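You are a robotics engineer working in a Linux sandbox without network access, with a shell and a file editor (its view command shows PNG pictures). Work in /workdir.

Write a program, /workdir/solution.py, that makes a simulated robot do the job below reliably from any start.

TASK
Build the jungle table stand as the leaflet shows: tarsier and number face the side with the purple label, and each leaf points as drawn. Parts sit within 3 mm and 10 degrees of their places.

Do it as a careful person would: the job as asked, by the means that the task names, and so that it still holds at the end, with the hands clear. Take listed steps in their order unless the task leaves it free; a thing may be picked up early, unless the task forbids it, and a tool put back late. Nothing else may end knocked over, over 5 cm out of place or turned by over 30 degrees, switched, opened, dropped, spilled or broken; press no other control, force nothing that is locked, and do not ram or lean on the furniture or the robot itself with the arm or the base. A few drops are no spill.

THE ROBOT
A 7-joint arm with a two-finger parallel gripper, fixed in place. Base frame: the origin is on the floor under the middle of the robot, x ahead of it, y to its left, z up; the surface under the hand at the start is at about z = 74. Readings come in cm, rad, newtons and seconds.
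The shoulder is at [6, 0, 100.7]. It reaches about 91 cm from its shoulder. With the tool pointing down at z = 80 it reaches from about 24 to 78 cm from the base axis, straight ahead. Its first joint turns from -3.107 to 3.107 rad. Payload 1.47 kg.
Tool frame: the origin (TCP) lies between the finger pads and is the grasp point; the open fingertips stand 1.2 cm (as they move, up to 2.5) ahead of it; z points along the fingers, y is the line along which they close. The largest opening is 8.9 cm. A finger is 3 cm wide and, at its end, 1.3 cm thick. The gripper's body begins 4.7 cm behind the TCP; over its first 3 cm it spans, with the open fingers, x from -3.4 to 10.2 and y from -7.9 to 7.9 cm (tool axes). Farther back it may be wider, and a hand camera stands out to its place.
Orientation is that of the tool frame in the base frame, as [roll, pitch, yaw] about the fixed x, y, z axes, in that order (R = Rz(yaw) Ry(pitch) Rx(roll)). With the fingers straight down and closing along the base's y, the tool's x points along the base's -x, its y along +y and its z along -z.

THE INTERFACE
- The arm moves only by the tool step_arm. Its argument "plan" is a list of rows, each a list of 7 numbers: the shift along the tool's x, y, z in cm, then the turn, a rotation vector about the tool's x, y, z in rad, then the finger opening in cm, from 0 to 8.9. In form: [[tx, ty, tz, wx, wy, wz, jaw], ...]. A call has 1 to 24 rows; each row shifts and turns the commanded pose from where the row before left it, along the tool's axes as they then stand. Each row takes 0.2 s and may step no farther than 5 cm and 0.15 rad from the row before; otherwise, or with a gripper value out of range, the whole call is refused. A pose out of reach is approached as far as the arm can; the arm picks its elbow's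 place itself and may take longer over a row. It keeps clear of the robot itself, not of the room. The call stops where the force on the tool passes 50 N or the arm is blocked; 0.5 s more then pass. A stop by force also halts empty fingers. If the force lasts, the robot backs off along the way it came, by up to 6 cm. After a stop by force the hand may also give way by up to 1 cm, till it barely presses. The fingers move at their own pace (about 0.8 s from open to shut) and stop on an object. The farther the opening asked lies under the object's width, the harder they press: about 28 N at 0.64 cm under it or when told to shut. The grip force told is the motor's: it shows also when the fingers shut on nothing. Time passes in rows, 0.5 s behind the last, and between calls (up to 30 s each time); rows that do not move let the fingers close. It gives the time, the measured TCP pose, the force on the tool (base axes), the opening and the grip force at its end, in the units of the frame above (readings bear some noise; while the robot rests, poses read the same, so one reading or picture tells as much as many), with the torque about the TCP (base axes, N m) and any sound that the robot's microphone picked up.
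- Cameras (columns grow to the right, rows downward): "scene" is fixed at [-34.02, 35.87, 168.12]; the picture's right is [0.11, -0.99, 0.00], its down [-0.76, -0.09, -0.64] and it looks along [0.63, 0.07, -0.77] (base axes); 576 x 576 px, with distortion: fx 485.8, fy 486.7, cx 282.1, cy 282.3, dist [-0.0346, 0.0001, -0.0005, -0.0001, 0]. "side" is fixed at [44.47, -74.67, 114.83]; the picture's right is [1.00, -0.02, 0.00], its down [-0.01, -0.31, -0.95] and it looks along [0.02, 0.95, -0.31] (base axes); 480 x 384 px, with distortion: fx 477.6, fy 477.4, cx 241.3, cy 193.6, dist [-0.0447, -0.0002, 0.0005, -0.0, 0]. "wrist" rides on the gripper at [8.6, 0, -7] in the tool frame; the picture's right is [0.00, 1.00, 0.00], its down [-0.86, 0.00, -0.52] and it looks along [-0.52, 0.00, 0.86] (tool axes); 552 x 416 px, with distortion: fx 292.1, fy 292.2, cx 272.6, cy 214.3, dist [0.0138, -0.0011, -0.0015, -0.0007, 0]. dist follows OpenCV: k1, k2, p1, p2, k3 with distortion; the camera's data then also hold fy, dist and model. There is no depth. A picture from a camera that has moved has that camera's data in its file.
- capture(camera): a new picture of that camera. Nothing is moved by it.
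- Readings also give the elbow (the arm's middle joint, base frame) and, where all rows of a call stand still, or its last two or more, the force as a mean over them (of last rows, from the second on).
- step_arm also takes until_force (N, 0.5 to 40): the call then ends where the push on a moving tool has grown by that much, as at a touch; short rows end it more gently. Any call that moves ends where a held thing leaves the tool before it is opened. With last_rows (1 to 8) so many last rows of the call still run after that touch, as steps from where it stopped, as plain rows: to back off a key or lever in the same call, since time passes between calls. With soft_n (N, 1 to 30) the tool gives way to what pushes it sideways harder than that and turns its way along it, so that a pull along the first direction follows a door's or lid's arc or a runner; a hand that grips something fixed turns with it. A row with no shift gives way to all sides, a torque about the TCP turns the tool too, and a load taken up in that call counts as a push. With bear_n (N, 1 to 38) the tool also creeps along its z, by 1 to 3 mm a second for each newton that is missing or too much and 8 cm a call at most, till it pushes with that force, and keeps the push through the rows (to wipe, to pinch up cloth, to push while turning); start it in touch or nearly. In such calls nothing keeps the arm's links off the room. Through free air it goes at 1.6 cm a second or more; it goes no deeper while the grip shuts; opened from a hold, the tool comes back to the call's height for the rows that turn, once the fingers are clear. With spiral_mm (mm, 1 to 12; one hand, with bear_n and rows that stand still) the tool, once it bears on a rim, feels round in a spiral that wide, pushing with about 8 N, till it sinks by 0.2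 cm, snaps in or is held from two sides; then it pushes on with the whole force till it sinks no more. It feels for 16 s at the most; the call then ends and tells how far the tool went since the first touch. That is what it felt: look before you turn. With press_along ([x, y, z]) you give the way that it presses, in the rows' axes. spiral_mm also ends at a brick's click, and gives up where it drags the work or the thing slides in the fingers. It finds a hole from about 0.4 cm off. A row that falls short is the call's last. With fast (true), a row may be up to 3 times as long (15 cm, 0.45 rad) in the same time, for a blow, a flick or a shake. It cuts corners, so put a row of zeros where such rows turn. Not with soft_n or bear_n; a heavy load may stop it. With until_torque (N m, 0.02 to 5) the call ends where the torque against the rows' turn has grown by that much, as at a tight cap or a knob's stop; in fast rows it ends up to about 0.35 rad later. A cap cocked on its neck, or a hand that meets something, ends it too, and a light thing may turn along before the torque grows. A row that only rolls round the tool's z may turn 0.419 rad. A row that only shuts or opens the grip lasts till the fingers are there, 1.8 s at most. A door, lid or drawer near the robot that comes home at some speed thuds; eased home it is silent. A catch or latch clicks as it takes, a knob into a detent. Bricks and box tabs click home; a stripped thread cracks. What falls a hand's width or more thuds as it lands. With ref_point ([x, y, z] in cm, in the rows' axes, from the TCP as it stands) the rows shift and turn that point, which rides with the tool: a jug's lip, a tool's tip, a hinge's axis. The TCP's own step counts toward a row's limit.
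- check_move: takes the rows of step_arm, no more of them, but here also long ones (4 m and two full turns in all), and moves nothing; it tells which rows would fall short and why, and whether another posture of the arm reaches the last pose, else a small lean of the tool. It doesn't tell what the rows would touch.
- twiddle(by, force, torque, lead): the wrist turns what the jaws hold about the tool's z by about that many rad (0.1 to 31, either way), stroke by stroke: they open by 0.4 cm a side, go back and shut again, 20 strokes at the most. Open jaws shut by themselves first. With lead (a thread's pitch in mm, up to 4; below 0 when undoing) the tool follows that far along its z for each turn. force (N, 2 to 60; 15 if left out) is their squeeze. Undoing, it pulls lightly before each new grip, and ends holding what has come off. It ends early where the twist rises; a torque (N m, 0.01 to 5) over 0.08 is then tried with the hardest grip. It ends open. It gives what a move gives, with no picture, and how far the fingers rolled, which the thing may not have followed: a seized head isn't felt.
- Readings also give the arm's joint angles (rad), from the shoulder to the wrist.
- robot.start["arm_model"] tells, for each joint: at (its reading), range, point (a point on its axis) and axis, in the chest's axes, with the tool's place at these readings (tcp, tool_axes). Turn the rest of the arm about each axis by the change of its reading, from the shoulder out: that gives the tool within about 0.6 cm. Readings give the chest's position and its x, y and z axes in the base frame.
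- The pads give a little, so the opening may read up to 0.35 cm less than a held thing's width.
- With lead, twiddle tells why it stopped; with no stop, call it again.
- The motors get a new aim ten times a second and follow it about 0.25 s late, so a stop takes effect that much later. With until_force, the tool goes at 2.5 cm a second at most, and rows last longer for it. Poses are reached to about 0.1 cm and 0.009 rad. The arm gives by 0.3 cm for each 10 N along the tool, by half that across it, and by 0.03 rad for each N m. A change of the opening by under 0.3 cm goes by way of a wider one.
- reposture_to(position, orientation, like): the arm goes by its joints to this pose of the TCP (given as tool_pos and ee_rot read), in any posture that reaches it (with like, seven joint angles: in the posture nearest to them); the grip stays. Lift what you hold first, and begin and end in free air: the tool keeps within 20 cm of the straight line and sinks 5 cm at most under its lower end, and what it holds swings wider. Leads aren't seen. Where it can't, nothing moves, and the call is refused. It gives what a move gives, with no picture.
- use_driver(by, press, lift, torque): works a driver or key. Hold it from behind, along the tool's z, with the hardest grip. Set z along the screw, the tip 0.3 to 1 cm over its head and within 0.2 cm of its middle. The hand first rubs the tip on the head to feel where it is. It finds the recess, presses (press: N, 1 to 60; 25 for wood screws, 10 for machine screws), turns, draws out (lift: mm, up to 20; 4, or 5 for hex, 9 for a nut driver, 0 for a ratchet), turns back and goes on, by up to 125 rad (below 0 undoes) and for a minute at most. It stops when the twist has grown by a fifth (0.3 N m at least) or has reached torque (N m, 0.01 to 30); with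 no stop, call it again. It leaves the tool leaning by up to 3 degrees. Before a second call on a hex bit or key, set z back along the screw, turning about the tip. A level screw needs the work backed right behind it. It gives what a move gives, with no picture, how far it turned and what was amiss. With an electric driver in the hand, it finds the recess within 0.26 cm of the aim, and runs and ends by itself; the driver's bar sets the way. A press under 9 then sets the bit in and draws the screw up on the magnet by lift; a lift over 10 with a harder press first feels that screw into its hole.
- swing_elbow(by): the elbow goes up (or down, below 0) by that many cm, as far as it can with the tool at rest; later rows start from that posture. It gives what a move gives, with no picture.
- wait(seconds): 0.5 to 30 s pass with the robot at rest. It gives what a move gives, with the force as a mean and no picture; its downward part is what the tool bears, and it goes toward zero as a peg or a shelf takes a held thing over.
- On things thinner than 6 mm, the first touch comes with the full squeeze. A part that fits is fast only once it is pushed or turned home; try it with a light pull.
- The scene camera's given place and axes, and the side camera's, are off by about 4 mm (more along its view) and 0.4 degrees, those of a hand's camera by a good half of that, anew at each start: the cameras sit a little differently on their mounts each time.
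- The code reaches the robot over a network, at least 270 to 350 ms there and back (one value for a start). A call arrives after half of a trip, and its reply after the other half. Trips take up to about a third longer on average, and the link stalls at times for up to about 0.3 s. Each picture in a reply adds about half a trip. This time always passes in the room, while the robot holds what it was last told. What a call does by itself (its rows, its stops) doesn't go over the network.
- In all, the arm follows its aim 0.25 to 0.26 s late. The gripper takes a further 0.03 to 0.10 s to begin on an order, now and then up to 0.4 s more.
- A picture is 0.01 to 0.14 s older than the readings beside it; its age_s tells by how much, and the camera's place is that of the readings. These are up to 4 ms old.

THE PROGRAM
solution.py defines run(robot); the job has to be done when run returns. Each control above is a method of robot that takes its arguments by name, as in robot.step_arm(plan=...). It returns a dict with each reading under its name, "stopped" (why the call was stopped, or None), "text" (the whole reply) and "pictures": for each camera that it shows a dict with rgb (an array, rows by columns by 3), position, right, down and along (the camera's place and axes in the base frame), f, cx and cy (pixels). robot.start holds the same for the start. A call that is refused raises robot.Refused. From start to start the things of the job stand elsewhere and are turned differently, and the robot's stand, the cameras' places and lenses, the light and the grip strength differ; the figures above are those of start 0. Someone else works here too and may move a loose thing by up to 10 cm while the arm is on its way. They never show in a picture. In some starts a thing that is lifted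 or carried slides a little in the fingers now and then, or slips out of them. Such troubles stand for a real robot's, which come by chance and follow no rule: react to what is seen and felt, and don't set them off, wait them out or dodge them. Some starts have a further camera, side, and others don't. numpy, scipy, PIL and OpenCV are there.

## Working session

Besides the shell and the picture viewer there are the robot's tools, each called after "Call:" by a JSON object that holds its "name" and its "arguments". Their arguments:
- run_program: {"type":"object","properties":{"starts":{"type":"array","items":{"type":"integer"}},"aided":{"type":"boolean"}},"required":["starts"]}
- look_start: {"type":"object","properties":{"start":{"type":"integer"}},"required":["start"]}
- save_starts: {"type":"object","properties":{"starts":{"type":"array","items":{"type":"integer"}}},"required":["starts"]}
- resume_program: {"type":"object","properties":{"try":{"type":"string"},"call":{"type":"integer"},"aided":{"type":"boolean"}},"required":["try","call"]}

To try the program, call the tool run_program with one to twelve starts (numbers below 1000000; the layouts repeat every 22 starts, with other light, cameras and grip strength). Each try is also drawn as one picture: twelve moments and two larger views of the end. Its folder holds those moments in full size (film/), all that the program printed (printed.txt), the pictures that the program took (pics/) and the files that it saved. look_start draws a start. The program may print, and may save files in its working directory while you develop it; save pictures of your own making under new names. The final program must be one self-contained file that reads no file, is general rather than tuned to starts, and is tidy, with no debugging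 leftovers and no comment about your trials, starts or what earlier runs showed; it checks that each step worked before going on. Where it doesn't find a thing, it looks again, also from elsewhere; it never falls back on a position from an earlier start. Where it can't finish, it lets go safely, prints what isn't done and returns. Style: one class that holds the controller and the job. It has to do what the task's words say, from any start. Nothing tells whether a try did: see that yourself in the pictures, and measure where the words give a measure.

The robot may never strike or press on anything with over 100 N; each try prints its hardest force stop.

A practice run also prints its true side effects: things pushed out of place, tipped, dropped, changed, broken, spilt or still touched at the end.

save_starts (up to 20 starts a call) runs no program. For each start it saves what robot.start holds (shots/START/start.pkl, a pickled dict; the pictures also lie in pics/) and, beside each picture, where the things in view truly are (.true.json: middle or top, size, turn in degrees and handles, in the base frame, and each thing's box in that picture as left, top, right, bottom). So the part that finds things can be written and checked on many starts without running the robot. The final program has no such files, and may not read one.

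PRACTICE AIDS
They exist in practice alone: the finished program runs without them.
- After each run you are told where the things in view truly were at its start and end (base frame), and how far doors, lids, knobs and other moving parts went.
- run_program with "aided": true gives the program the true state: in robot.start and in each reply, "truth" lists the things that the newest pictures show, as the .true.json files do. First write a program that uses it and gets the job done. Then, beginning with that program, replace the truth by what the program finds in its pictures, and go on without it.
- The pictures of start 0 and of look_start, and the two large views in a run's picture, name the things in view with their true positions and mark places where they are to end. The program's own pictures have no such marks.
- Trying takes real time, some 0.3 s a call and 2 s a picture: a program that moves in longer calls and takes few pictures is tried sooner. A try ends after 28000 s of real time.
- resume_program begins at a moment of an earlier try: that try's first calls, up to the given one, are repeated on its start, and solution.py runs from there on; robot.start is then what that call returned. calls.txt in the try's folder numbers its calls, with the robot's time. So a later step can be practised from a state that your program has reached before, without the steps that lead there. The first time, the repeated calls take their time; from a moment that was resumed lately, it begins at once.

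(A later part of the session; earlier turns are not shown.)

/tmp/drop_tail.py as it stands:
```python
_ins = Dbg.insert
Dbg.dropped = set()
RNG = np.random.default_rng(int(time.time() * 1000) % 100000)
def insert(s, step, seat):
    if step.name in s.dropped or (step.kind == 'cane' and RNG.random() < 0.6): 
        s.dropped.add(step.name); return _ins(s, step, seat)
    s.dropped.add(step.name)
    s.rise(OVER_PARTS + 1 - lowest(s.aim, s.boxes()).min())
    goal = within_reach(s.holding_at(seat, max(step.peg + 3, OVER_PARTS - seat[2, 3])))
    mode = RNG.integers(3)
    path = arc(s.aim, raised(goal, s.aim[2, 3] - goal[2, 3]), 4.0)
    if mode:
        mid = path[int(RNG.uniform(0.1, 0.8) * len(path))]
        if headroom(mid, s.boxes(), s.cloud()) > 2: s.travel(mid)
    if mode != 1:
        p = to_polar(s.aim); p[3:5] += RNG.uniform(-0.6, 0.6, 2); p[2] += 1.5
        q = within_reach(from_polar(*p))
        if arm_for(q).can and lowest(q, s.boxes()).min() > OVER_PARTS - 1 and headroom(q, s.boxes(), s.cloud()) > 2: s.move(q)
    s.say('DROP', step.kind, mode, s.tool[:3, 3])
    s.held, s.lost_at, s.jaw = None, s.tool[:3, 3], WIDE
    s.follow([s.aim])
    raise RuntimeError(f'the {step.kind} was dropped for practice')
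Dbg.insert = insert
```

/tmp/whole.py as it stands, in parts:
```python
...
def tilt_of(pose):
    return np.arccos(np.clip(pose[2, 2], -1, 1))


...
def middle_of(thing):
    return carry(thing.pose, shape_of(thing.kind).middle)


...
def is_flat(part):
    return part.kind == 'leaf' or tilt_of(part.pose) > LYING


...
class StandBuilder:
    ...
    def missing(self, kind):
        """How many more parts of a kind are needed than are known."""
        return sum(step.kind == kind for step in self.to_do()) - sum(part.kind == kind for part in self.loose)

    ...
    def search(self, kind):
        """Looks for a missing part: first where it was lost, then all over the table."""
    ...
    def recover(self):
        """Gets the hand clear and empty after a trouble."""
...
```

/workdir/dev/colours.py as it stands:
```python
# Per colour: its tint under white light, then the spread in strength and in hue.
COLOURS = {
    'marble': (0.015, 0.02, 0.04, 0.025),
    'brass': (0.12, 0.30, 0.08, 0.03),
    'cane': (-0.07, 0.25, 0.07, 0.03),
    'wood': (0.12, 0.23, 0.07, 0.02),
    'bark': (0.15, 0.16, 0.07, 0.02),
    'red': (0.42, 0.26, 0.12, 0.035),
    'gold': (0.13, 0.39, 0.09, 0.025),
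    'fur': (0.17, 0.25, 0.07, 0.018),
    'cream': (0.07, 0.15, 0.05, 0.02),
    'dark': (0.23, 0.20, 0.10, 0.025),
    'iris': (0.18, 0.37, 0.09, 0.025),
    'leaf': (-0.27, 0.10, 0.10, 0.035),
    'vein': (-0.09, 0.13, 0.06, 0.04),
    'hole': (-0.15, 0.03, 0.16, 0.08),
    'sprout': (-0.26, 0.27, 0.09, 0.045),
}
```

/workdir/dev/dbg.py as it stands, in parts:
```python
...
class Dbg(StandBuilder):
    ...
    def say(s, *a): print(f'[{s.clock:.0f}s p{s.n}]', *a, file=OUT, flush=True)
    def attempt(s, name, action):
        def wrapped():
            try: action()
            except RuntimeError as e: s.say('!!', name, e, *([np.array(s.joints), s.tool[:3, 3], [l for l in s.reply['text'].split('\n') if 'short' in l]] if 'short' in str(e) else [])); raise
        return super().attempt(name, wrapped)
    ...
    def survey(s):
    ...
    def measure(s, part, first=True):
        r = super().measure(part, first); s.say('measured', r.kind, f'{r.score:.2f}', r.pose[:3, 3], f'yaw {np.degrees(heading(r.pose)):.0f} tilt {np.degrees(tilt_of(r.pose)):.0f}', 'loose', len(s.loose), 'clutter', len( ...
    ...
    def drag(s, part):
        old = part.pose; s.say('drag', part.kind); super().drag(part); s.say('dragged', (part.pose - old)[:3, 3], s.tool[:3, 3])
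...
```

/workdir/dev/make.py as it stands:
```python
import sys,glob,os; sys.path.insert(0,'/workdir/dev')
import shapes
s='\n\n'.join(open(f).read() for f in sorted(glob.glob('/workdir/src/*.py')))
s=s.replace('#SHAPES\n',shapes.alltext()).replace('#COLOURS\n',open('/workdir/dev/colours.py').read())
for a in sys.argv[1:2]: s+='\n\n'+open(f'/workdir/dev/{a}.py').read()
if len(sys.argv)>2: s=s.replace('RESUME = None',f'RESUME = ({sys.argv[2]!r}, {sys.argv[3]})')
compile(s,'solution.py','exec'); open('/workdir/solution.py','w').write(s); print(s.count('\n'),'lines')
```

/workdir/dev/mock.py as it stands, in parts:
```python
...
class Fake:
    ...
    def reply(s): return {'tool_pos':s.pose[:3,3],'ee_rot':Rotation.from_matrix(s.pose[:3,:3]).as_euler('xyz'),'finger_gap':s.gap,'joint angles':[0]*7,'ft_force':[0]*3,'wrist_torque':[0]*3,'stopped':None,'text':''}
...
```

```bash
cd /workdir; cat src/d_plan.py
```

```text
# ---------------------------------------------------------------- room for the hand and the arm

SHOULDER = np.array([6.0, 0.0, 100.7])
UPPER_ARM, FOREARM, STRETCH = 29.8, 35.1, 64.6
WIDE = 8.9
FINGERS_DOWN = turn(x=np.pi)
CAMERA = shift(8.6, 0, -7) @ turn(y=-0.5435) @ turn(z=np.pi / 2)


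def fingertip(gap):
    """How far the fingers reach beyond the tool's origin."""
    return np.sqrt(5.5 ** 2 - (gap / 2 - 0.85) ** 2) - 3


@lru_cache(None)
def hand_boxes(gap):
    """The hand as boxes in the tool frame, each by two far corners. The first six are the fingers."""
    tip, y = fingertip(gap), gap / 2
    finger = np.array([[[-1.55, y, tip - 2.5], [1.55, y + 1.35, tip]],
                       [[-1.55, y, tip - 4.6], [1.55, y + 2.0, tip - 2.5]],
                       [[-1.9, y - 0.3, -10], [1.9, y + 3.5, tip - 4.6]]])
    return np.vstack([finger, np.sort(finger * [1, -1, 1], axis=1),
                      [[[-3.5, -3.9, -15], [3.5, 3.9, -4.7]], [[6.3, -2.7, -11.5], [11.5, 2.7, -5.2]],
                       [[3.0, -2.0, -15], [9.0, 2.0, -9]], [[-4.8, -4.8, -30], [4.8, 4.8, -13]]]])


@lru_cache(None)
def gripping_boxes(width):
    """The same for a grip, with all the room that the fingers sweep as they close and open."""
    both = np.concatenate([hand_boxes(opening(width)), hand_boxes(width)], 1)
    return np.stack([both.min(1), both.max(1)], 1)


@lru_cache(None)
def finger_shape(gap):
    return build([('hand', box(*corners.T.ravel())) for corners in hand_boxes(gap)[:6]])


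def lowest(tools, boxes):
    """How low each box of the hand comes at these tool poses."""
    slopes = tools[..., None, 2, :3]
    return np.minimum(boxes[..., 0, :] * slopes, boxes[..., 1, :] * slopes) @ np.ones(3) + tools[..., None, 2, 3]


def bearing(point):
    return np.arctan2(point[1] - SHOULDER[1], point[0] - SHOULDER[0])


def to_polar(pose):
    """A tool pose as bearing, distance, height, two leans and its roll from the bearing."""
    way = bearing(pose[:3, 3])
    local = turn(z=-way) @ pose
    lean = unit(np.cross(-UP, local[:3, 2])) * np.arccos(np.clip(-local[2, 2], -1, 1))
    roll = heading(turn(*-lean) @ local @ FINGERS_DOWN)
    return np.array([way, np.linalg.norm((pose[:3, 3] - SHOULDER)[:2]), pose[2, 3], *lean[:2], roll])


def from_polar(way, distance, height, lean_x, lean_y, roll):
    return (shift(*SHOULDER[:2], height) @ turn(z=way) @ shift(distance)
            @ turn(lean_x, lean_y) @ turn(z=roll) @ FINGERS_DOWN)


def arm_for(tools):
    """Where elbow and wrist are, from the shoulder, with the elbow up; and whether the arm can stand so."""
    def dot(a, b):
        return (a * b).sum(-1, keepdims=True)

    side, axis, place = tools[..., :3, 0], tools[..., :3, 2], tools[..., :3, 3] - SHOULDER
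    back = place - 24.7 * axis
    sideways = unit(np.cross(UP, back))
    out = level = unit(np.cross(axis, sideways))
    for _ in range(2):
        wrist = back - 7.6 * out
        span = np.sqrt(dot(wrist, wrist))
        ahead = ((UPPER_ARM ** 2 - FOREARM ** 2 + span ** 2) / (2 * span)).clip(-UPPER_ARM, UPPER_ARM)
        elbow = unit(wrist) * ahead + unit(np.cross(wrist, sideways)) * np.sqrt(UPPER_ARM ** 2 - ahead ** 2)
        across = unit(wrist - elbow) - axis * dot(unit(wrist - elbow), axis)
        out = unit(across + level * (0.4 - dot(across, level)).clip(0))
    roll = np.arccos(np.minimum(dot(side, out), dot(side, level)).clip(-1, 1))[..., 0]
    nearest = np.linalg.norm(np.array([place - 3 * side, place + 11 * side, back])[..., :2], axis=-1).min(0)
    span = span[..., 0]
    return Record(elbow=elbow, wrist=wrist, back=back, span=span, roll=roll, bend=dot(across, level)[..., 0],
                  can=(span > 19) & (span < STRETCH) & (roll < 2.8) & (nearest > 15))


def joints_for(pose):
    """Roughly the joint angles, with the elbow up, for a tool that leans straight outward."""
    arm = arm_for(pose)
    way, _, _, _, lean, roll = to_polar(pose)
    links = carry(turn(z=-way), [arm.elbow, arm.wrist - arm.elbow])
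    upper, fore = np.arctan2(links[:, 0], links[:, 2])
    return np.array([way, upper - 0.177, 0, fore - upper + 0.4, 0, np.pi - fore - 0.223 + lean, -roll])


def within_reach(poses):
    """The poses, drawn in toward the shoulder where the arm would not reach them."""
    poses = np.array(poses)
    out, up = np.split(arm_for(poses).wrist, [2], axis=-1)
    excess = np.linalg.norm(out, axis=-1, keepdims=True) - np.sqrt(((STRETCH + 0.1) ** 2 - up ** 2).clip(0))
    poses[..., :2, 3] -= unit(out) * excess.clip(0)
    return poses


def arc(start, goal, pace):
    """Poses on an arc round the shoulder, along which the wrist never rolls through its stop."""
    here = to_polar(start)
    change = to_polar(goal) - here
    length = np.linalg.norm([change[0] * (here[1] + max(change[1], 0)), change[1], change[2]])
    angle = abs(change[0] + change[5]) + np.linalg.norm(change[3:5]) + abs(change[0]) / 2
    count = int(max(length / pace, angle / 0.14)) + 1
    return within_reach([from_polar(*here + change * k / count) for k in range(count + 1)])


def rows_for(start, poses, jaw, pace):
    """Rows of step_arm that lead through the poses in straight lines."""
    rows = []
    for goal in poses:
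        change = np.r_[(goal - start)[:3, 3], rotation_of(goal @ inverse(start))]
        count = int(max(np.linalg.norm(change[:3]) / pace, np.linalg.norm(change[3:]) / 0.145)) + 1
        for _ in range(count):
            end = nudge(start, change / count, start[:3, 3])
            step = inverse(start) @ end
            rows.append(Record(numbers=np.r_[step[:3, 3], rotation_of(step), jaw].tolist(), end=end))
            start = end
    return rows


def clearance(tools, boxes, cloud):
    """How near the hand or the forearm comes to any of the points, at any of the tool poses."""
    arm, least = arm_for(tools), 4.0
    for tool, elbow, wrist, back in zip(tools, arm.elbow, arm.wrist, arm.back):
        x, y, z = local = tool[:3, :3].T @ (cloud - tool[:3, 3]).T
        local = local[:, (np.abs(x - 1) < 15) & (np.abs(y) < 12) & (np.abs(z + 10) < 24)]
        outside = np.maximum(boxes[:, 0, :, None] - local, local - boxes[:, 1, :, None]).clip(0)
        least = min(least, np.sqrt((outside ** 2).sum(1).min(initial=16)))
        high = cloud[cloud[:, 2] > SHOULDER[2] + min(wrist[2], back[2]) - 11] - SHOULDER
        for start, end in ((elbow, wrist), (wrist, back)):
            share = ((high - start) @ (end - start) / np.sum((end - start) ** 2)).clip(0, 1)
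            gaps = np.linalg.norm(high - start - np.outer(share, end - start), axis=1)
            least = min(least, gaps.min(initial=20) - 7.5)
        if least <= 0:
            break
    return least


def headroom(tool, boxes, cloud):
    """The least clearance on the way straight up from a pose."""
    return clearance(within_reach([raised(tool, lift) for lift in (0, 2, 4.5, 8, 13)]), boxes, cloud)


def bowed(path, share):
    """The path, bent to one side by a share of its length."""
    aside = share * np.cross(UP, (path[-1] - path[0])[:3, 3])
    return np.array([shift(*aside * np.sin(np.pi * k / (len(path) - 1))) @ pose for k, pose in enumerate(path)])


def dipped(path, boxes, cloud, floor, end):
    """The path, lowered toward a floor wherever that leaves room. Its last pose stays above the end."""
    drops = np.zeros(len(path))
    for k, pose in enumerate(path):
        for drop in np.arange(lowest(pose, boxes).min() - floor, 0, -1.5)[::-1]:
            if clearance(raised(pose, -drop)[None], boxes, cloud) < 2.2:
                break
            drops[k] = drop
    drops[-1] = min(drops[-1], (path[-1] - end)[2, 3])
    steps_away = np.abs(np.subtract.outer(*[np.arange(len(path))] * 2))
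    return np.array([raised(pose, -drop) for pose, drop in zip(path, (drops + 4 * (steps_away - 1).clip(0)).min(1))])


def lookouts(point, near, floor):
    """Tool poses that have the point in the middle of the picture, with their costs and directions of view."""
    poses, costs = [], []
    leans, rolls = np.radians([0, 20, 40, 55, 70]), np.radians(range(-150, 151, 30))
    for lean, roll, back in product(leans, rolls, (0, 3, 6, 10, 15, 21)):
        turned = turn(z=bearing(point)) @ turn(y=-lean) @ turn(z=roll) @ FINGERS_DOWN
        poses.append(shift(*point - carry(turned @ CAMERA, UP * (near + back))) @ turned)
        costs.append(lean + 0.12 * back + 0.12 * abs(roll))
    poses, costs = np.array(poses), np.array(costs)
    arm, sights = arm_for(poses), (poses @ CAMERA)[:, :3, 2]
    can = arm.can & (arm.span < STRETCH - 1.5) & (lowest(poses, hand_boxes(WIDE)).min(1) > floor)
    costs += 4 * (sights[:, 2] + 0.88).clip(0) + 2 * (-sights[:, 2] - 0.88).clip(0)
    return poses[can], costs[can], sights[can]


def screened(point, sights, cloud):
    """Whether something stands before a point, along each direction of view."""
    near = cloud[np.linalg.norm(cloud - point, axis=1) < 25] - point
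    before = -sights @ near.T
    return ((before > 4.5) & ((near ** 2).sum(1) - before ** 2 < 1.2 ** 2)).any(1)


# ---------------------------------------------------------------- grips

def hold(height, width, depth, axes, cost=0.0, span=0.0, y=0.0):
    """A place to grip: its height on the part's axis, its width, how far past it the tips should go,
    the headings of the closing line in degrees, and how far it spreads to both sides."""
    return Record(place=shift(0, y, height), width=width, depth=depth, axes=np.radians(axes), cost=cost, span=span)


LYING = 0.7  # A part that is tilted more than this counts as lying.

# The places where the fingers square a part up as they close.
SQUARE, FACES, SIDES = range(0, 360, 90), (90, 270), (0, 180)
HOLDS = {
    'plinth': [hold(3.0, 0.95, 0.6, SQUARE, y=1.2)],
    'cane': [hold(6.5, 1.0, 1.15, SQUARE)],
    'stump': [hold(3.15, 1.0, 0.65, SQUARE)],
    'body': [hold(4.95, 1.0, 0.65, SQUARE)],
    'head': [hold(4.55, 0.6, 0.42, FACES, 0, 1.3), hold(2.2, 5.7, 1.0, SIDES, 3)],
    'ear': [hold(1.5, 1.25, 0.7, FACES)],
    'flower': [hold(2.1, 2.8, 0.9, range(30, 360, 60))],
    'leaf': [hold(0.65, 2.7, 0.5, FACES), hold(0.65, 2.7, 0.5, (70, 110, 250, 290), 1)],
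    'sign': [hold(5.6, 0.8, 1.0, FACES), hold(5.3, 4.8, 0.8, SIDES, 3)],
    'crown': [hold(5.0, 3.7, 1.2, range(45, 360, 90))],
}


def grip_set(rows):
    """Grips as arrays, from rows of (the tool's pose on the part, width, cost)."""
    poses, widths, costs = (np.array(column) for column in zip(*rows))
    return Record(pose=poses, width=widths, cost=costs, boxes=np.array([gripping_boxes(w) for w in widths.round(2)]))


def opening(width):
    return round(min(width + 1.2, WIDE), 1) if width else 0.0


@lru_cache(None)
def fine_rows(kind):
    """The grips on a standing part's holds in which the fingers touch it nowhere else."""
    rows = []
    for place in HOLDS[kind]:
        for axis, pitch in product(place.axes, np.radians(range(-70, 71, 10))):
            frame = place.place @ turn(z=axis + np.pi / 2) @ FINGERS_DOWN @ turn(y=pitch)
            x, y, z = carry(inverse(frame), skin_of(kind)).T
            for aside in (0.0,) if place.span else (0.0, -0.55, 0.55, -1.1, 1.1):
                in_the_way = (np.abs(y) > place.width / 2 + 0.08) & (np.abs(x - aside) < 1.7)
                deepest = min(place.depth, z[in_the_way].min(initial=9) - 0.12, z.min() + 6.5)
                for depth in np.arange(deepest, 0.2 + place.span * abs(np.sin(pitch)), -0.25):
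                    cost = place.cost + 0.6 * abs(aside) + 2 * (1 - depth / place.depth) + 1.5 * abs(pitch)
                    rows.append((frame @ shift(aside, 0, depth - fingertip(place.width)), place.width, cost))
    return rows


def pinches(skin, frame, pace):
    """The ways to pinch a set of points with the fingers turned as in a frame: their places, widths and costs.

    Both contacts must lie well inside the pads and face each other, and the way down must be free.
    """
    x, y, z = carry(inverse(frame), skin).T
    up, plane = frame[2, :3], np.c_[x, z]
    aside, tip = (grid.reshape(-1, 1) for grid in np.meshgrid(
        np.arange(x.min() - 1, x.max() + 1, pace), np.arange(z.min() + 0.5, z.min() + 6.5, min(pace, 0.4))))
    under = (np.abs(x - aside) < 1.8) & (z < tip + 0.2)
    height = frame[2, 3] + (aside * up[0] + tip * up[2])[:, 0] - 1.55 * abs(up[0])
    some = under.any(1) & (height > skin[:, 2].min())
    aside, tip, under = aside[some], tip[some], under[some]
    low, high = np.where(under, y, 9).min(1, keepdims=True), np.where(under, y, -9).max(1, keepdims=True)
    width, centre = (high - low)[:, 0], (high + low) / 2
    blocked = np.any([(np.abs(x - lift * up[0] - aside) < 1.8) & (z - lift * up[2] < tip + 0.2)
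                      & (np.abs(y - lift * up[1] - centre) > (high - low) / 2 + 0.3)
                      for lift in (0.7, 1.5, 3, 5)], (0, 2))
    short = np.where(under, np.abs(y - np.array([low, high])), 9)
    inside = (np.minimum(1.55 - np.abs(x - aside), tip - z) - 7 * short).max(2).min(0).clip(0.01, 1.2)
    weights = np.exp(-short / 0.07)
    weights /= weights.sum(2, keepdims=True)
    contacts = weights @ plane
    spreads = np.sqrt((weights @ (plane ** 2).sum(1) - (contacts ** 2).sum(2)).clip(0))
    skew = (np.linalg.norm(contacts[0] - contacts[1], axis=1) - spreads.sum(0)).clip(0) / width.clip(0.1)
    lever = np.linalg.norm(contacts.mean(0), axis=1)
    cost = 0.7 + 0.6 / inside ** 2 + 0.16 * lever / inside + 6 * skew + 0.1 * width
    good = (inside > 0.25) & (skew < 0.3) & (width > 0.7) & (width < 7.5) & ~blocked
    return zip(np.c_[aside, centre, tip - fingertip(width.clip(max=WIDE))[:, None]][good], width[good], cost[good])


def rough_rows(part):
    """Grips on a part, however it lies, that close along a level line or a nearly level axis of the part."""
    skin, lead = carry(part.pose, skin_of(part.kind)), part.pose[:2, 2 if tilt_of(part.pose) > LYING else 0]
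    lines = [(np.arctan2(lead[1], lead[0]) + way, 0) for way in np.radians(range(0, 180, 15))]
    lines += [(np.arctan2(x, -y), np.arcsin(z)) for x, y, z in part.pose[:3, :3].T if 0.1 < abs(z) < 0.55]
    rows = []
    for (way, slope), pitch in product(lines, np.radians(range(-80, 81, 10))):
        frame = shift(*middle_of(part)) @ turn(z=way) @ FINGERS_DOWN @ turn(x=-slope) @ turn(y=pitch)
        for (place, width, cost), flip in product(pinches(skin, frame, shape_of(part.kind).radius / 6), spins(2)):
            rows.append((inverse(part.pose) @ frame @ shift(*place) @ flip, width, cost))
    return rows


def pressing_rows(part):
    """The ways to set the closed fingertips on a level spot of a part: flat, or leaning and with their lower edge."""
    skin, rows = carry(part.pose, skin_of(part.kind)), []
    highest = [skin[near, 2].max() for near in cKDTree(skin[:, :2]).query_ball_point(skin[:, :2], 0.6)]
    tops = skin[skin[:, 2] > np.array(highest) - 0.15]
    tops = tops[np.unique(np.round(tops[:, :2] / 0.8), axis=0, return_index=True)[1]]
    for top, way, pitch in product(tops, np.radians(range(0, 360, 30)), np.radians([0, 20, -20, 40, -40, 60, -60])):
        frame = shift(*top) @ turn(z=way) @ FINGERS_DOWN @ turn(y=pitch) @ shift(1.55 * np.sign(pitch))
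        x, y, z = carry(inverse(frame), skin).T
        if np.min([1.55 - np.abs(x), 1.35 - np.abs(y), -z], 0).max() < 0.12:
            cost = 0.3 * np.linalg.norm((top - middle_of(part))[:2]) + 0.5 * (skin[:, 2].max() - top[2])
            rows.append((inverse(part.pose) @ frame @ shift(z=-fingertip(0)), 0.0, cost))
    return rows


def judge(grips, pose, floor, cloud):
    """What each grip costs on a part at this pose: a quick share for all, and a slow one on demand."""
    tools = pose @ grips.pose
    low, lean = lowest(tools, grips.boxes) - floor, np.arccos(np.clip(-tools[:, 2, 2], -1, 1))
    tips, rest = np.minimum(low[:, 0], low[:, 3]), low[:, [2, 5, 6, 7, 8, 9]].min(1)
    cost = np.where((tips > 0.1) & (rest > 1.6) & (lean < 1.5), lean ** 2 + 0.8 * (1 - tips).clip(0), np.inf)
    free = np.isfinite(cost)
    arm, above = arm_for(tools[free]), arm_for(raised(tools[free], 4))
    strain = (0.15 * (above.span - 60).clip(0) + 0.1 * arm.roll + 1.5 * (arm.roll - 2.4).clip(0)
              + 5 * (0.25 - arm.bend).clip(0))
    cost[free] += np.where(arm.can & above.can, strain, np.inf)
    near = cloud[np.linalg.norm((cloud - pose[:3, 3])[:, :2], axis=1) < 45]

    @lru_cache(None)
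    def crowding(k):
        least = headroom(tools[k], grips.boxes[k], near)
        return 1.5 * max(1.6 - least, 0) ** 2 if least > 0.25 else np.inf

    return Record(pose=pose, cost=cost, crowding=crowding)


def snags(grips, pose, clutter):
    """How many of the points would lie under or between the fingers in each grip."""
    counts = []
    for tool, width in zip(pose @ grips.pose, grips.width):
        x, y, z = carry(inverse(tool), clutter).T
        counts.append(np.sum((np.abs(x) < 1.7) & (np.abs(y) < opening(width) / 2 + 1.5) & (z < fingertip(width) + 0.1)))
    return np.array(counts)


ANYWHERE = Record(pose=None, cost=0, crowding=lambda k: 0)


def best_grip(grips, source, goals, limit=np.inf):
    """The cheapest grip that suits both the place where a part is and one of the places to go to."""
    costs = np.array([grips.cost + source.cost + goal.cost for goal in goals] or [grips.cost + np.inf]).T
    best = None
    for k in np.argsort(costs.min(1))[:4000]:
        if costs[k].min() >= limit:
            break
        for g in np.argsort(costs[k])[:8]:
            cost = costs[k, g] + source.crowding(k)
            if cost < limit and cost + goals[g].crowding(k) < limit:
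                limit = cost + goals[g].crowding(k)
                best = Record(pose=grips.pose[k], width=grips.width[k], cost=limit, goal=goals[g].pose)
    return best
```

```bash
cd /workdir; cat dev/dbg.py; echo ------; tail -n 16 dev/dbgg.py; echo -----; cat dev/drop_tail.py; cat dev/tr.sh
```

```text
import pickle, time, traceback
RESUME = None
OUT = open('trace.txt', 'w')
np.set_printoptions(precision=2, suppress=True, linewidth=160)
_fit = fit
LAST = []
def fit(shape, pose, views, *a, **k):
    r = _fit(shape, pose, views, *a, **k); LAST.append(r); del LAST[:-30]; return r
def d6(a, b):
    d = inverse(a) @ b
    return f'{d[:3,3]} {np.degrees(rotation_of(d)).round(1)}'
class Dbg(StandBuilder):
    log = []; states = []; n = 0; clock = 0; tag = ''
    def say(s, *a): print(f'[{s.clock:.0f}s p{s.n}]', *a, file=OUT, flush=True)
    def attempt(s, name, action):
        def wrapped():
            try: action()
            except RuntimeError as e: s.say('!!', name, e, *([np.array(s.joints), s.tool[:3, 3], [l for l in s.reply['text'].split('\n') if 'short' in l]] if 'short' in str(e) else [])); raise
        return super().attempt(name, wrapped)
    def note(s, reply, aim=None):
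        s.clock = reply['clock']; s.force = np.array(reply['ft_force']); s.reply = reply
        if reply['stopped'] and not getattr(s, 'quiet', 0): s.say('STOP', reply['stopped'][:70], s.force, reply['tool_pos'])
        if 'sound' in reply['text'].lower() or 'heard' in reply['text'].lower(): s.say('SOUND', [l for l in reply['text'].split('\n') if 'sound' in l.lower() or 'heard' in l.lower()])
        return super().note(reply, aim)
    def look(s):
        v = super().look(); s.n += 1; v.n = s.n
        s.log.append(dict(n=s.n, jpg=cv2.imencode('.png', np.uint8((v.rgb * np.float32(s.white)).round().clip(0, 255)))[1], pose=v.pose, tool=v.tool, gap=s.gap, white=s.white, mount=s.mount,
                          focal=v.focal, centre=v.centre, lens=v.lens, things=[(t.kind, t.pose) for t in s.things()], seated=s.seated,
                          held=(s.held.kind, s.held.pose) if s.held else None, truth=getattr(s.robot, 'truth', None), tag=s.tag))
        s.tag = ''
        return v
    def survey(s):
        if RESUME:
            d = pickle.load(open(f'/workdir/runs/{RESUME[0]}/log.pkl', 'rb'))
            st = dict([x for x in d['states'] if x['call'] == RESUME[1]][0]); s.robot.calls = st.pop('call')
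            st['loose'] = [Record(**p) for p in st['loose']]
            vars(s).update(st, table=d['table'], room=d['room']); return
        super().survey()
        s.say('mount', d6(np.eye(4), s.mount), 'plinth', s.plinth[:3, 3], round(np.degrees(heading(s.plinth)), 1))
        s.say('parts', ' '.join(f'{p.kind}{p.score:.2f}@{p.pose[0,3]:.0f},{p.pose[1,3]:.0f}' for p in s.loose))
    def do_step(s, step):
        s.say('=====', step.name, 'call', getattr(s.robot, 'calls', 0))
        s.states.append(dict(call=getattr(s.robot, 'calls', 0), seated=s.seated, plinth=s.plinth, mount=s.mount, white=s.white, jaw=s.jaw, lost_at=s.lost_at,
                             loose=[{k: v for k, v in vars(p).items() if k != 'views'} for p in s.loose]))
        return super().do_step(step)
    def confirm(s, part):
        s.say('confirm', part.kind); super().confirm(part)
    def measure(s, part, first=True):
        r = super().measure(part, first); s.say('measured', r.kind, f'{r.score:.2f}', r.pose[:3, 3], f'yaw {np.degrees(heading(r.pose)):.0f} tilt {np.degrees(tilt_of(r.pose)):.0f}', 'loose', len(s.loose), 'clutter', len(s.clutter)); return r
    def pick(s, part, grip):
        g = part.pose @ grip.pose
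        s.say('grip', f'w{grip.width:.2f} cost {grip.cost:.2f}', grip.pose[:3, 3], f'pitch {np.degrees(np.pi - tilt_of(grip.pose)):.0f}', 'q', np.array(s.joints))
        super().pick(part, grip)
    def rise(s, by):
        if by == 1.5: s.say(f'load {s.weight:.1f} {s.torque:.3f}')
        super().rise(by)
    def set_jaw(s, w):
        super().set_jaw(w)
        if w == 0: s.say('gap', s.gap, s.reply['finger_force'])
    def set_down(s, pose, staged=False):
        s.say('set down', pose[:3, 3], f'tilt {np.degrees(tilt_of(pose)):.0f}'); return super().set_down(pose, staged)
    def measure_held(s, view):
        old = s.held.pose; del LAST[:]
        try: return super().measure_held(view)
        finally: s.say('held', ' | '.join(f'{d6(old, r.pose)} m{r.match:.2f}' for r in (LAST[0], max(LAST[1:], key=lambda r: r.match))), 'gap', s.gap)
    def find_seat(s, step, views, others=()):
        old = s.plinth; del LAST[:]
        try: r = super().find_seat(step, views, others)
        finally: s.say('stand', d6(old, LAST[0].pose), ' '.join(f'm{x.match:.2f}' for x in LAST))
        if step.on: s.say('  seat', d6(s.plinth @ drawn_place(step.name), r))
        return r
    def move_aside(s, part, limit=np.inf, depth=0):
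        s.say('aside', part.kind, f'{limit:.1f}', depth); return super().move_aside(part, limit, depth)
    def review(s, views):
        old = list(s.loose); super().review(views)
        for tag, a, b in (('gone', old, s.loose), ('new', s.loose, old)):
            for p in a:
                if all(p is not q for q in b): s.say(tag, p.kind, f'{p.score:.2f}', p.pose[:3, 3], f'tilt {np.degrees(tilt_of(p.pose)):.0f}')
    def drag(s, part):
        old = part.pose; s.say('drag', part.kind); super().drag(part); s.say('dragged', (part.pose - old)[:3, 3], s.tool[:3, 3])
    def gentlest(s, path, *a):
        r = super().gentlest(path, *a); s.say(f'route n{len(r)} bow {np.abs(r - path)[:, :2, 3].max():.0f} high {np.mean(lowest(r, a[0])[:, -1]) - TABLE:.0f}'); return r
    def press(s, seat):
        s.quiet = 1
        try: r = super().press(seat)
        finally: s.quiet = 0
        s.say(f'press left {r:.2f}', (s.tool @ s.held.pose - seat)[:2, 3], s.force); return r
    def find_front(s, ear):
        n = len(ear.views); old = ear.pose; super().find_front(ear); s.say('front', f'{red_share(ear.pose, ear.views, solids_of(s.things(ear))):.2f}', len(ear.views), 'turned' * bool(angle_between(old, ear.pose) > 1))
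    def place_plinth(s, goal):
        s.say('plinth to', goal[:3, 3], np.degrees(heading(goal)).round()); super().place_plinth(goal)
    def find_stand(s):
        old = s.plinth; super().find_stand(); s.say('stand found', d6(old, s.plinth), f'm{LAST[-1].match:.2f}')
    def inspect(s):
        super().inspect(); s.say('inspected', s.inspected, f'm{LAST[-1].match:.2f}')
    def check(s, step, views):
        r = super().check(step, views); s.say('check', d6(s.plinth @ drawn_place(step.name), r.pose), f'm{r.match:.2f}', r.there, r.home); return r
class Timed:
    def __init__(s, r): s.r = r; s.start = r.start; s.t = {}; s.calls = 0; s.Refused = r.Refused
    def __getattr__(s, n):
        f = getattr(s.r, n)
        def g(**k):
            t = time.time(); s.calls += 1; r = f(**k); s.truth = r.get('truth'); s.t[n] = s.t.get(n, 0) + time.time() - t; return r
        return g
def run(robot):
    t0 = time.time(); robot = Timed(robot)
    s = Dbg(robot)
    try: s.work()
    except Exception: print(traceback.format_exc()[-900:])
    print('END', len(s.seated), s.clock, s.n, 'cpu', round(time.process_time()), 'wall', round(time.time() - t0))
    s.say('END', len(s.seated), 'cpu', round(time.process_time()), 'wall', round(time.time() - t0), {k: round(v) for k, v in robot.t.items()})
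    pickle.dump(dict(log=s.log, table=s.table, room=s.room, states=s.states), open('log.pkl', 'wb'))
------
    s = Dbg(robot)
    try: s.work()
    except Exception: print(traceback.format_exc()[-900:])
    print('END', len(s.seated), s.clock, s.n, 'cpu', round(time.process_time()), 'wall', round(time.time() - t0))
    s.say('END', len(s.seated), 'cpu', round(time.process_time()), 'wall', round(time.time() - t0), {k: round(v) for k, v in robot.t.items()})
    pickle.dump(dict(log=s.log, table=s.table, room=s.room, states=s.states), open('log.pkl', 'wb'))

def work(s):
    s.survey()
    if s.missing('ear') > 0: s.search('ear')
    for part in [p for p in s.loose if is_flat(p)]:
        for k in range(2):
            def go():
                s.measure(part); a = middle_of(part); s.drag(part); want = middle_of(part) - a; s.measure(part); s.say('RESULT', part.kind, want, middle_of(part) - a)
            if not s.attempt('drag', go): s.recover()
Dbg.work = work
-----
_ins, _follow = Dbg.insert, Dbg.follow
Dbg.dropped, Dbg.doom = set(), False
RNG = np.random.default_rng(int(time.time() * 1000) % 100000)
def insert(s, step, seat):
    s.doom = step.name not in s.dropped and RNG.random() < {'leaf': 1, 'cane': 0.25}.get(step.kind, 0.5)
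    s.dropped.add(step.name)
    return _ins(s, step, seat)
def follow(s, poses, pace=4.0, **options):
    if not (s.doom and s.held): return _follow(s, poses, pace, **options)
    s.doom = False
    rows = rows_for(s.aim, poses, s.jaw, pace)
    rows = rows[:max(int(RNG.uniform(0.1, 0.85) * len(rows)), 3)]
    for row in rows[-2:]: row.numbers[6] = opening(s.held.width)
    for first in range(-(-len(rows) % 24), len(rows), 24):
        some = rows[max(first, 0):first + 24]
        s.note(s.robot.step_arm(plan=[row.numbers for row in some]), some[-1].end)
    kind = s.held.kind; s.jaw = opening(s.held.width)
    s.say('DROP', kind, 0, (s.tool @ s.held.pose)[:3, 3])
    s.held, s.lost_at = None, s.tool[:3, 3]
    raise RuntimeError(f'the {kind} was dropped for practice')
Dbg.insert, Dbg.follow = insert, follow
#!/bin/bash
# brief trace: only the unusual lines
for r in "$@"; do for f in /workdir/runs/$r/trace.txt; do echo "## $f"; python3 - $f <<'P'
import sys,re
for l in open(sys.argv[1]):
    l=l.rstrip()
    m=re.search(r'press left (\S+)',l)
    if m and float(m[1])<.22: continue
    m=re.search(r'measured \w+ (\S+).*tilt (\d+)',l)
    if m and float(m[1])>.64 and int(m[2])<36: continue
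    m=re.search(r'held \[(.*?)\] \[(.*?)\] m(\S+) \| .* m(\S+)',l)
    if m and float(m[3])>.38 and float(m[4])-float(m[3])<.07 and max(abs(float(x)) for x in m[1].split())<.2: continue
    m=re.search(r'check \[(.*?)\] \[(.*?)\] m(\S+) True True',l)
    if m and float(m[3])>.42 and max(abs(float(x)) for x in m[1].split())<.2: continue
    m=re.search(r'stand \[(.*?)\] \[.*?\] m(\S+)',l)
    if m and float(m[2])>.36 and max(abs(float(x)) for x in m[1].split())<.15: continue
    m=re.search(r'load (\S+) (\S+)',l)
    if m and abs(float(m[1]))<1.8 and float(m[2])<.06: continue
    if re.search(r'=====| route |\] gap |  seat |\] grip |\] mount |\] front .* 2 $|changed by as much|\] parts ',l): continue
    print(l[:150])
P
done; done
```

```bash
cd /workdir; cat > dev/drag_tail.py <<'E'

_pr = pressing_rows
LEAN = [0]
def pressing_rows(part):
    rows = _pr(part)
    keep = [r for r in rows if abs(np.degrees(np.pi - tilt_of(part.pose @ r[0])) - LEAN[0]) < 5]
    return keep or rows
_follow = Dbg.follow
def follow(s, poses, pace=4.0, **options):
    r = _follow(s, poses, pace, **options)
    if 'bear_n' in options: s.say('bear', r, s.force, s.reply['text'][-300:].replace('\n', ' | '))
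    return r
Dbg.follow = follow
def work(s):
    s.survey()
    if s.missing('ear') > 0: s.search('ear')
    flat = [p for p in s.loose if is_flat(p)][:3] + [p for p in s.loose if p.kind == 'ear'][:1]
    for n, part in enumerate(flat):
        for k in range(2):
            LEAN[0] = (0, 40, 20, 60)[(2 * n + k) % 4]
            def go():
                s.measure(part); a = middle_of(part); s.drag(part); want = middle_of(part) - a; s.measure(part); s.say('RESULT', part.kind, 'lean', LEAN[0], want, middle_of(part) - a, f'tilt {np.degrees(tilt_of(part.pose)):.0f}')
            if not s.attempt('drag', go): s.recover()
Dbg.work = work
E
cat dev/dbg.py dev/drag_tail.py > dev/dbgg.py; python3 dev/make.py dbgg
```

```text
2162 lines
```

Call:
{"name": "run_program", "arguments": {"starts": [1,5,10], "aided": true}}

```text
start 1: the program ran to its end; ended at 583 s after 216 calls; force stops 0; side effects: none; picture: runs/037_start1/film.png
truly, at the start (base frame, cm): marble plinth middle [40.6, -4.5, 75.8], turned -3.0 degrees; bamboo cane middle [60.5, 37.4, 77.9], turned -93.0 degrees; bamboo cane middle [65.1, -5.9, 77.9], turned 87.0 degrees; bamboo cane middle [54.8, 39.5, 77.9], turned 5.0 degrees; bamboo cane middle [52.2, -20.0, 77.9], turned 137.0 degrees; bamboo cane middle [49.8, -15.0, 77.9], turned -68.0 degrees; bamboo leaf middle [51.2, 24.2, 76.0], turned -117.0 degrees; bamboo leaf middle [42.0, 24.7, 75.9], turned -90.0 degrees; bamboo leaf middle [34.0, 24.7, 75.9], turned -90.0 degrees; leaf crown middle [48.5, 9.0, 77.6], turned -154.0 degrees; number sign middle [69.4, -24.9, 77.8], turned -32.0 degrees; tree stump middle [51.1, -35.0, 76.4], turned 159.0 degrees; tarsier body middle [69.5, -48.0, 76.8], turned -87.0 degrees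; tarsier head middle [59.4, -18.6, 76.4], turned -14.0 degrees; tarsier ear middle [71.2, -13.8, 75.5], turned -116.0 degrees; tarsier ear middle [45.6, -19.5, 75.5], turned -5.0 degrees
truly, at the end (base frame, cm): marble plinth middle [40.6, -4.5, 75.8], turned -3.0 degrees; bamboo cane middle [60.5, 37.4, 77.9], turned -93.0 degrees; bamboo cane middle [65.1, -5.9, 77.9], turned 87.0 degrees; bamboo cane middle [54.8, 39.5, 77.9], turned 5.0 degrees; bamboo cane middle [52.2, -20.0, 77.9], turned 137.0 degrees; bamboo cane middle [49.8, -15.0, 77.9], turned -68.0 degrees; bamboo leaf middle [54.1, 25.4, 75.1], turned -117.0 degrees; bamboo leaf middle [42.1, 26.3, 75.9], turned -96.0 degrees; bamboo leaf middle [33.4, 26.8, 75.9], turned -110.0 degrees; leaf crown middle [48.3, 10.3, 77.6], turned -156.0 degrees; number sign middle [69.4, -24.9, 77.8], turned -32.0 degrees; tree stump middle [51.1, -35.0, 76.4], turned 159.0 degrees; tarsier body middle [69.5, -48.0, 76.8], turned -87.0 degrees; tarsier head middle [59.4, -18.6, 76.4], turned -14.0 degrees; tarsier ear middle [71.2, -13.8, 75.5], turned -116.0 degrees; tarsier ear middle [42.5, -15.1, 75.0], turned -166.0 degrees
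END 0 582.1 64 cpu 86 wall 423

start 5: the program ran to its end; ended at 551 s after 195 calls; force stops 0; side effects: none; picture: runs/037_start5/film.png
truly, at the start (base frame, cm): marble plinth middle [38.5, 33.6, 75.8], turned -45.0 degrees; bamboo cane middle [14.3, 54.4, 78.4], turned -179.0 degrees; bamboo cane middle [21.4, 65.7, 78.4], turned 168.0 degrees; bamboo cane middle [53.4, 34.0, 77.9], turned 8.0 degrees; bamboo cane middle [46.3, 49.0, 77.9], turned -83.0 degrees; bamboo cane middle [-1.2, 46.9, 77.9], turned 108.0 degrees; bamboo leaf middle [30.0, 55.0, 75.1], turned -57.0 degrees; bamboo leaf middle [13.5, 74.1, 74.6], turned 56.0 degrees; bamboo leaf middle [6.6, 48.6, 75.9], turned -45.0 degrees; leaf crown middle [20.2, 47.9, 77.6], turned 57.0 degrees; number sign middle [60.0, 3.4, 78.3], turned -76.0 degrees; tree stump middle [33.0, 17.6, 75.9], turned -74.0 degrees; tarsier body middle [82.8, 8.7, 76.8], turned 63.0 degrees; tarsier head middle [70.1, 18.7, 76.9], turned -17.0 degrees; tarsier ear middle [56.4, 22.0, 76.0], turned 127.0 degrees; tarsier ear middle [42.3, 42.4, 75.5], turned 170.0 degrees
truly, at the end (base frame, cm): marble plinth middle [38.5, 33.6, 75.8], turned -45.0 degrees; bamboo cane middle [14.5, 52.2, 78.4], turned -175.0 degrees; bamboo cane middle [21.0, 63.8, 78.4], turned 172.0 degrees; bamboo cane middle [53.4, 34.0, 77.9], turned 8.0 degrees; bamboo cane middle [46.3, 49.0, 77.9], turned -83.0 degrees; bamboo cane middle [-2.1, 45.6, 77.9], turned 102.0 degrees; bamboo leaf middle [29.3, 54.3, 75.1], turned -57.0 degrees; bamboo leaf middle [12.9, 72.4, 74.6], turned 55.0 degrees; bamboo leaf middle [7.1, 45.7, 75.9], turned -44.0 degrees; leaf crown middle [20.9, 46.1, 77.6], turned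 61.0 degrees; number sign middle [60.0, 3.4, 78.3], turned -76.0 degrees; tree stump middle [33.0, 17.6, 75.9], turned -74.0 degrees; tarsier body middle [82.8, 8.7, 76.8], turned 63.0 degrees; tarsier head middle [70.1, 18.7, 76.9], turned -17.0 degrees; tarsier ear middle [53.7, 24.3, 75.5], turned -34.0 degrees; tarsier ear middle [42.3, 42.4, 75.5], turned 170.0 degrees
END 0 550.6 60 cpu 89 wall 406

start 10: the program ran to its end; ended at 588 s after 215 calls; force stops 0; side effects: none; picture: runs/037_start10/film.png
truly, at the start (base frame, cm): marble plinth middle [40.7, 1.8, 75.8], turned -117.0 degrees; bamboo cane middle [55.2, 34.7, 78.4], turned -177.0 degrees; bamboo cane middle [46.6, 26.4, 78.4], turned 34.0 degrees; bamboo cane middle [55.5, 11.5, 77.9], turned -40.0 degrees; bamboo cane middle [65.4, 10.1, 77.9], turned -173.0 degrees; bamboo cane middle [36.6, 30.2, 78.4], turned -20.0 degrees; bamboo leaf middle [50.0, 34.7, 75.9], turned -90.0 degrees; bamboo leaf middle [41.5, 35.3, 75.1], turned 178.0 degrees; bamboo leaf middle [54.1, 49.3, 74.6], turned 26.0 degrees; leaf crown middle [27.6, 25.1, 77.1], turned 38.0 degrees; number sign middle [52.6, -34.4, 78.3], turned 56.0 degrees; tree stump middle [56.3, -7.1, 75.9], turned 161.0 degrees; tarsier body middle [33.5, -32.6, 77.3], turned 58.0 degrees; tarsier head middle [43.5, -42.0, 76.4], turned 55.0 degrees; tarsier ear middle [65.8, -5.5, 75.5], turned -51.0 degrees; tarsier ear middle [35.9, -15.7, 76.0], turned -5.0 degrees
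truly, at the end (base frame, cm): marble plinth middle [40.7, 1.8, 75.8], turned -117.0 degrees; bamboo cane middle [55.4, 37.4, 78.4], turned -179.0 degrees; bamboo cane middle [46.5, 29.4, 78.4], turned 32.0 degrees; bamboo cane middle [55.5, 11.5, 77.9], turned -40.0 degrees; bamboo cane middle [65.4, 10.1, 77.9], turned -173.0 degrees; bamboo cane middle [36.6, 33.6, 78.4], turned -21.0 degrees; bamboo leaf middle [50.2, 37.6, 75.9], turned -92.0 degrees; bamboo leaf middle [41.7, 39.2, 75.1], turned 178.0 degrees; bamboo leaf middle [53.2, 47.7, 74.6], turned 14.0 degrees; leaf crown middle [27.4, 25.2, 77.1], turned 39.0 degrees; number sign middle [52.6, -34.4, 78.3], turned 56.0 degrees; tree stump middle [56.3, -7.1, 75.9], turned 161.0 degrees; tarsier body middle [33.5, -32.6, 77.3], turned 58.0 degrees; tarsier head middle [43.5, -42.0, 76.4], turned 55.0 degrees; tarsier ear middle [65.8, -5.5, 75.5], turned -51.0 degrees; tarsier ear middle [31.5, -18.5, 75.6], turned 12.0 degrees
END 0 586.9 68 cpu 89 wall 444
```

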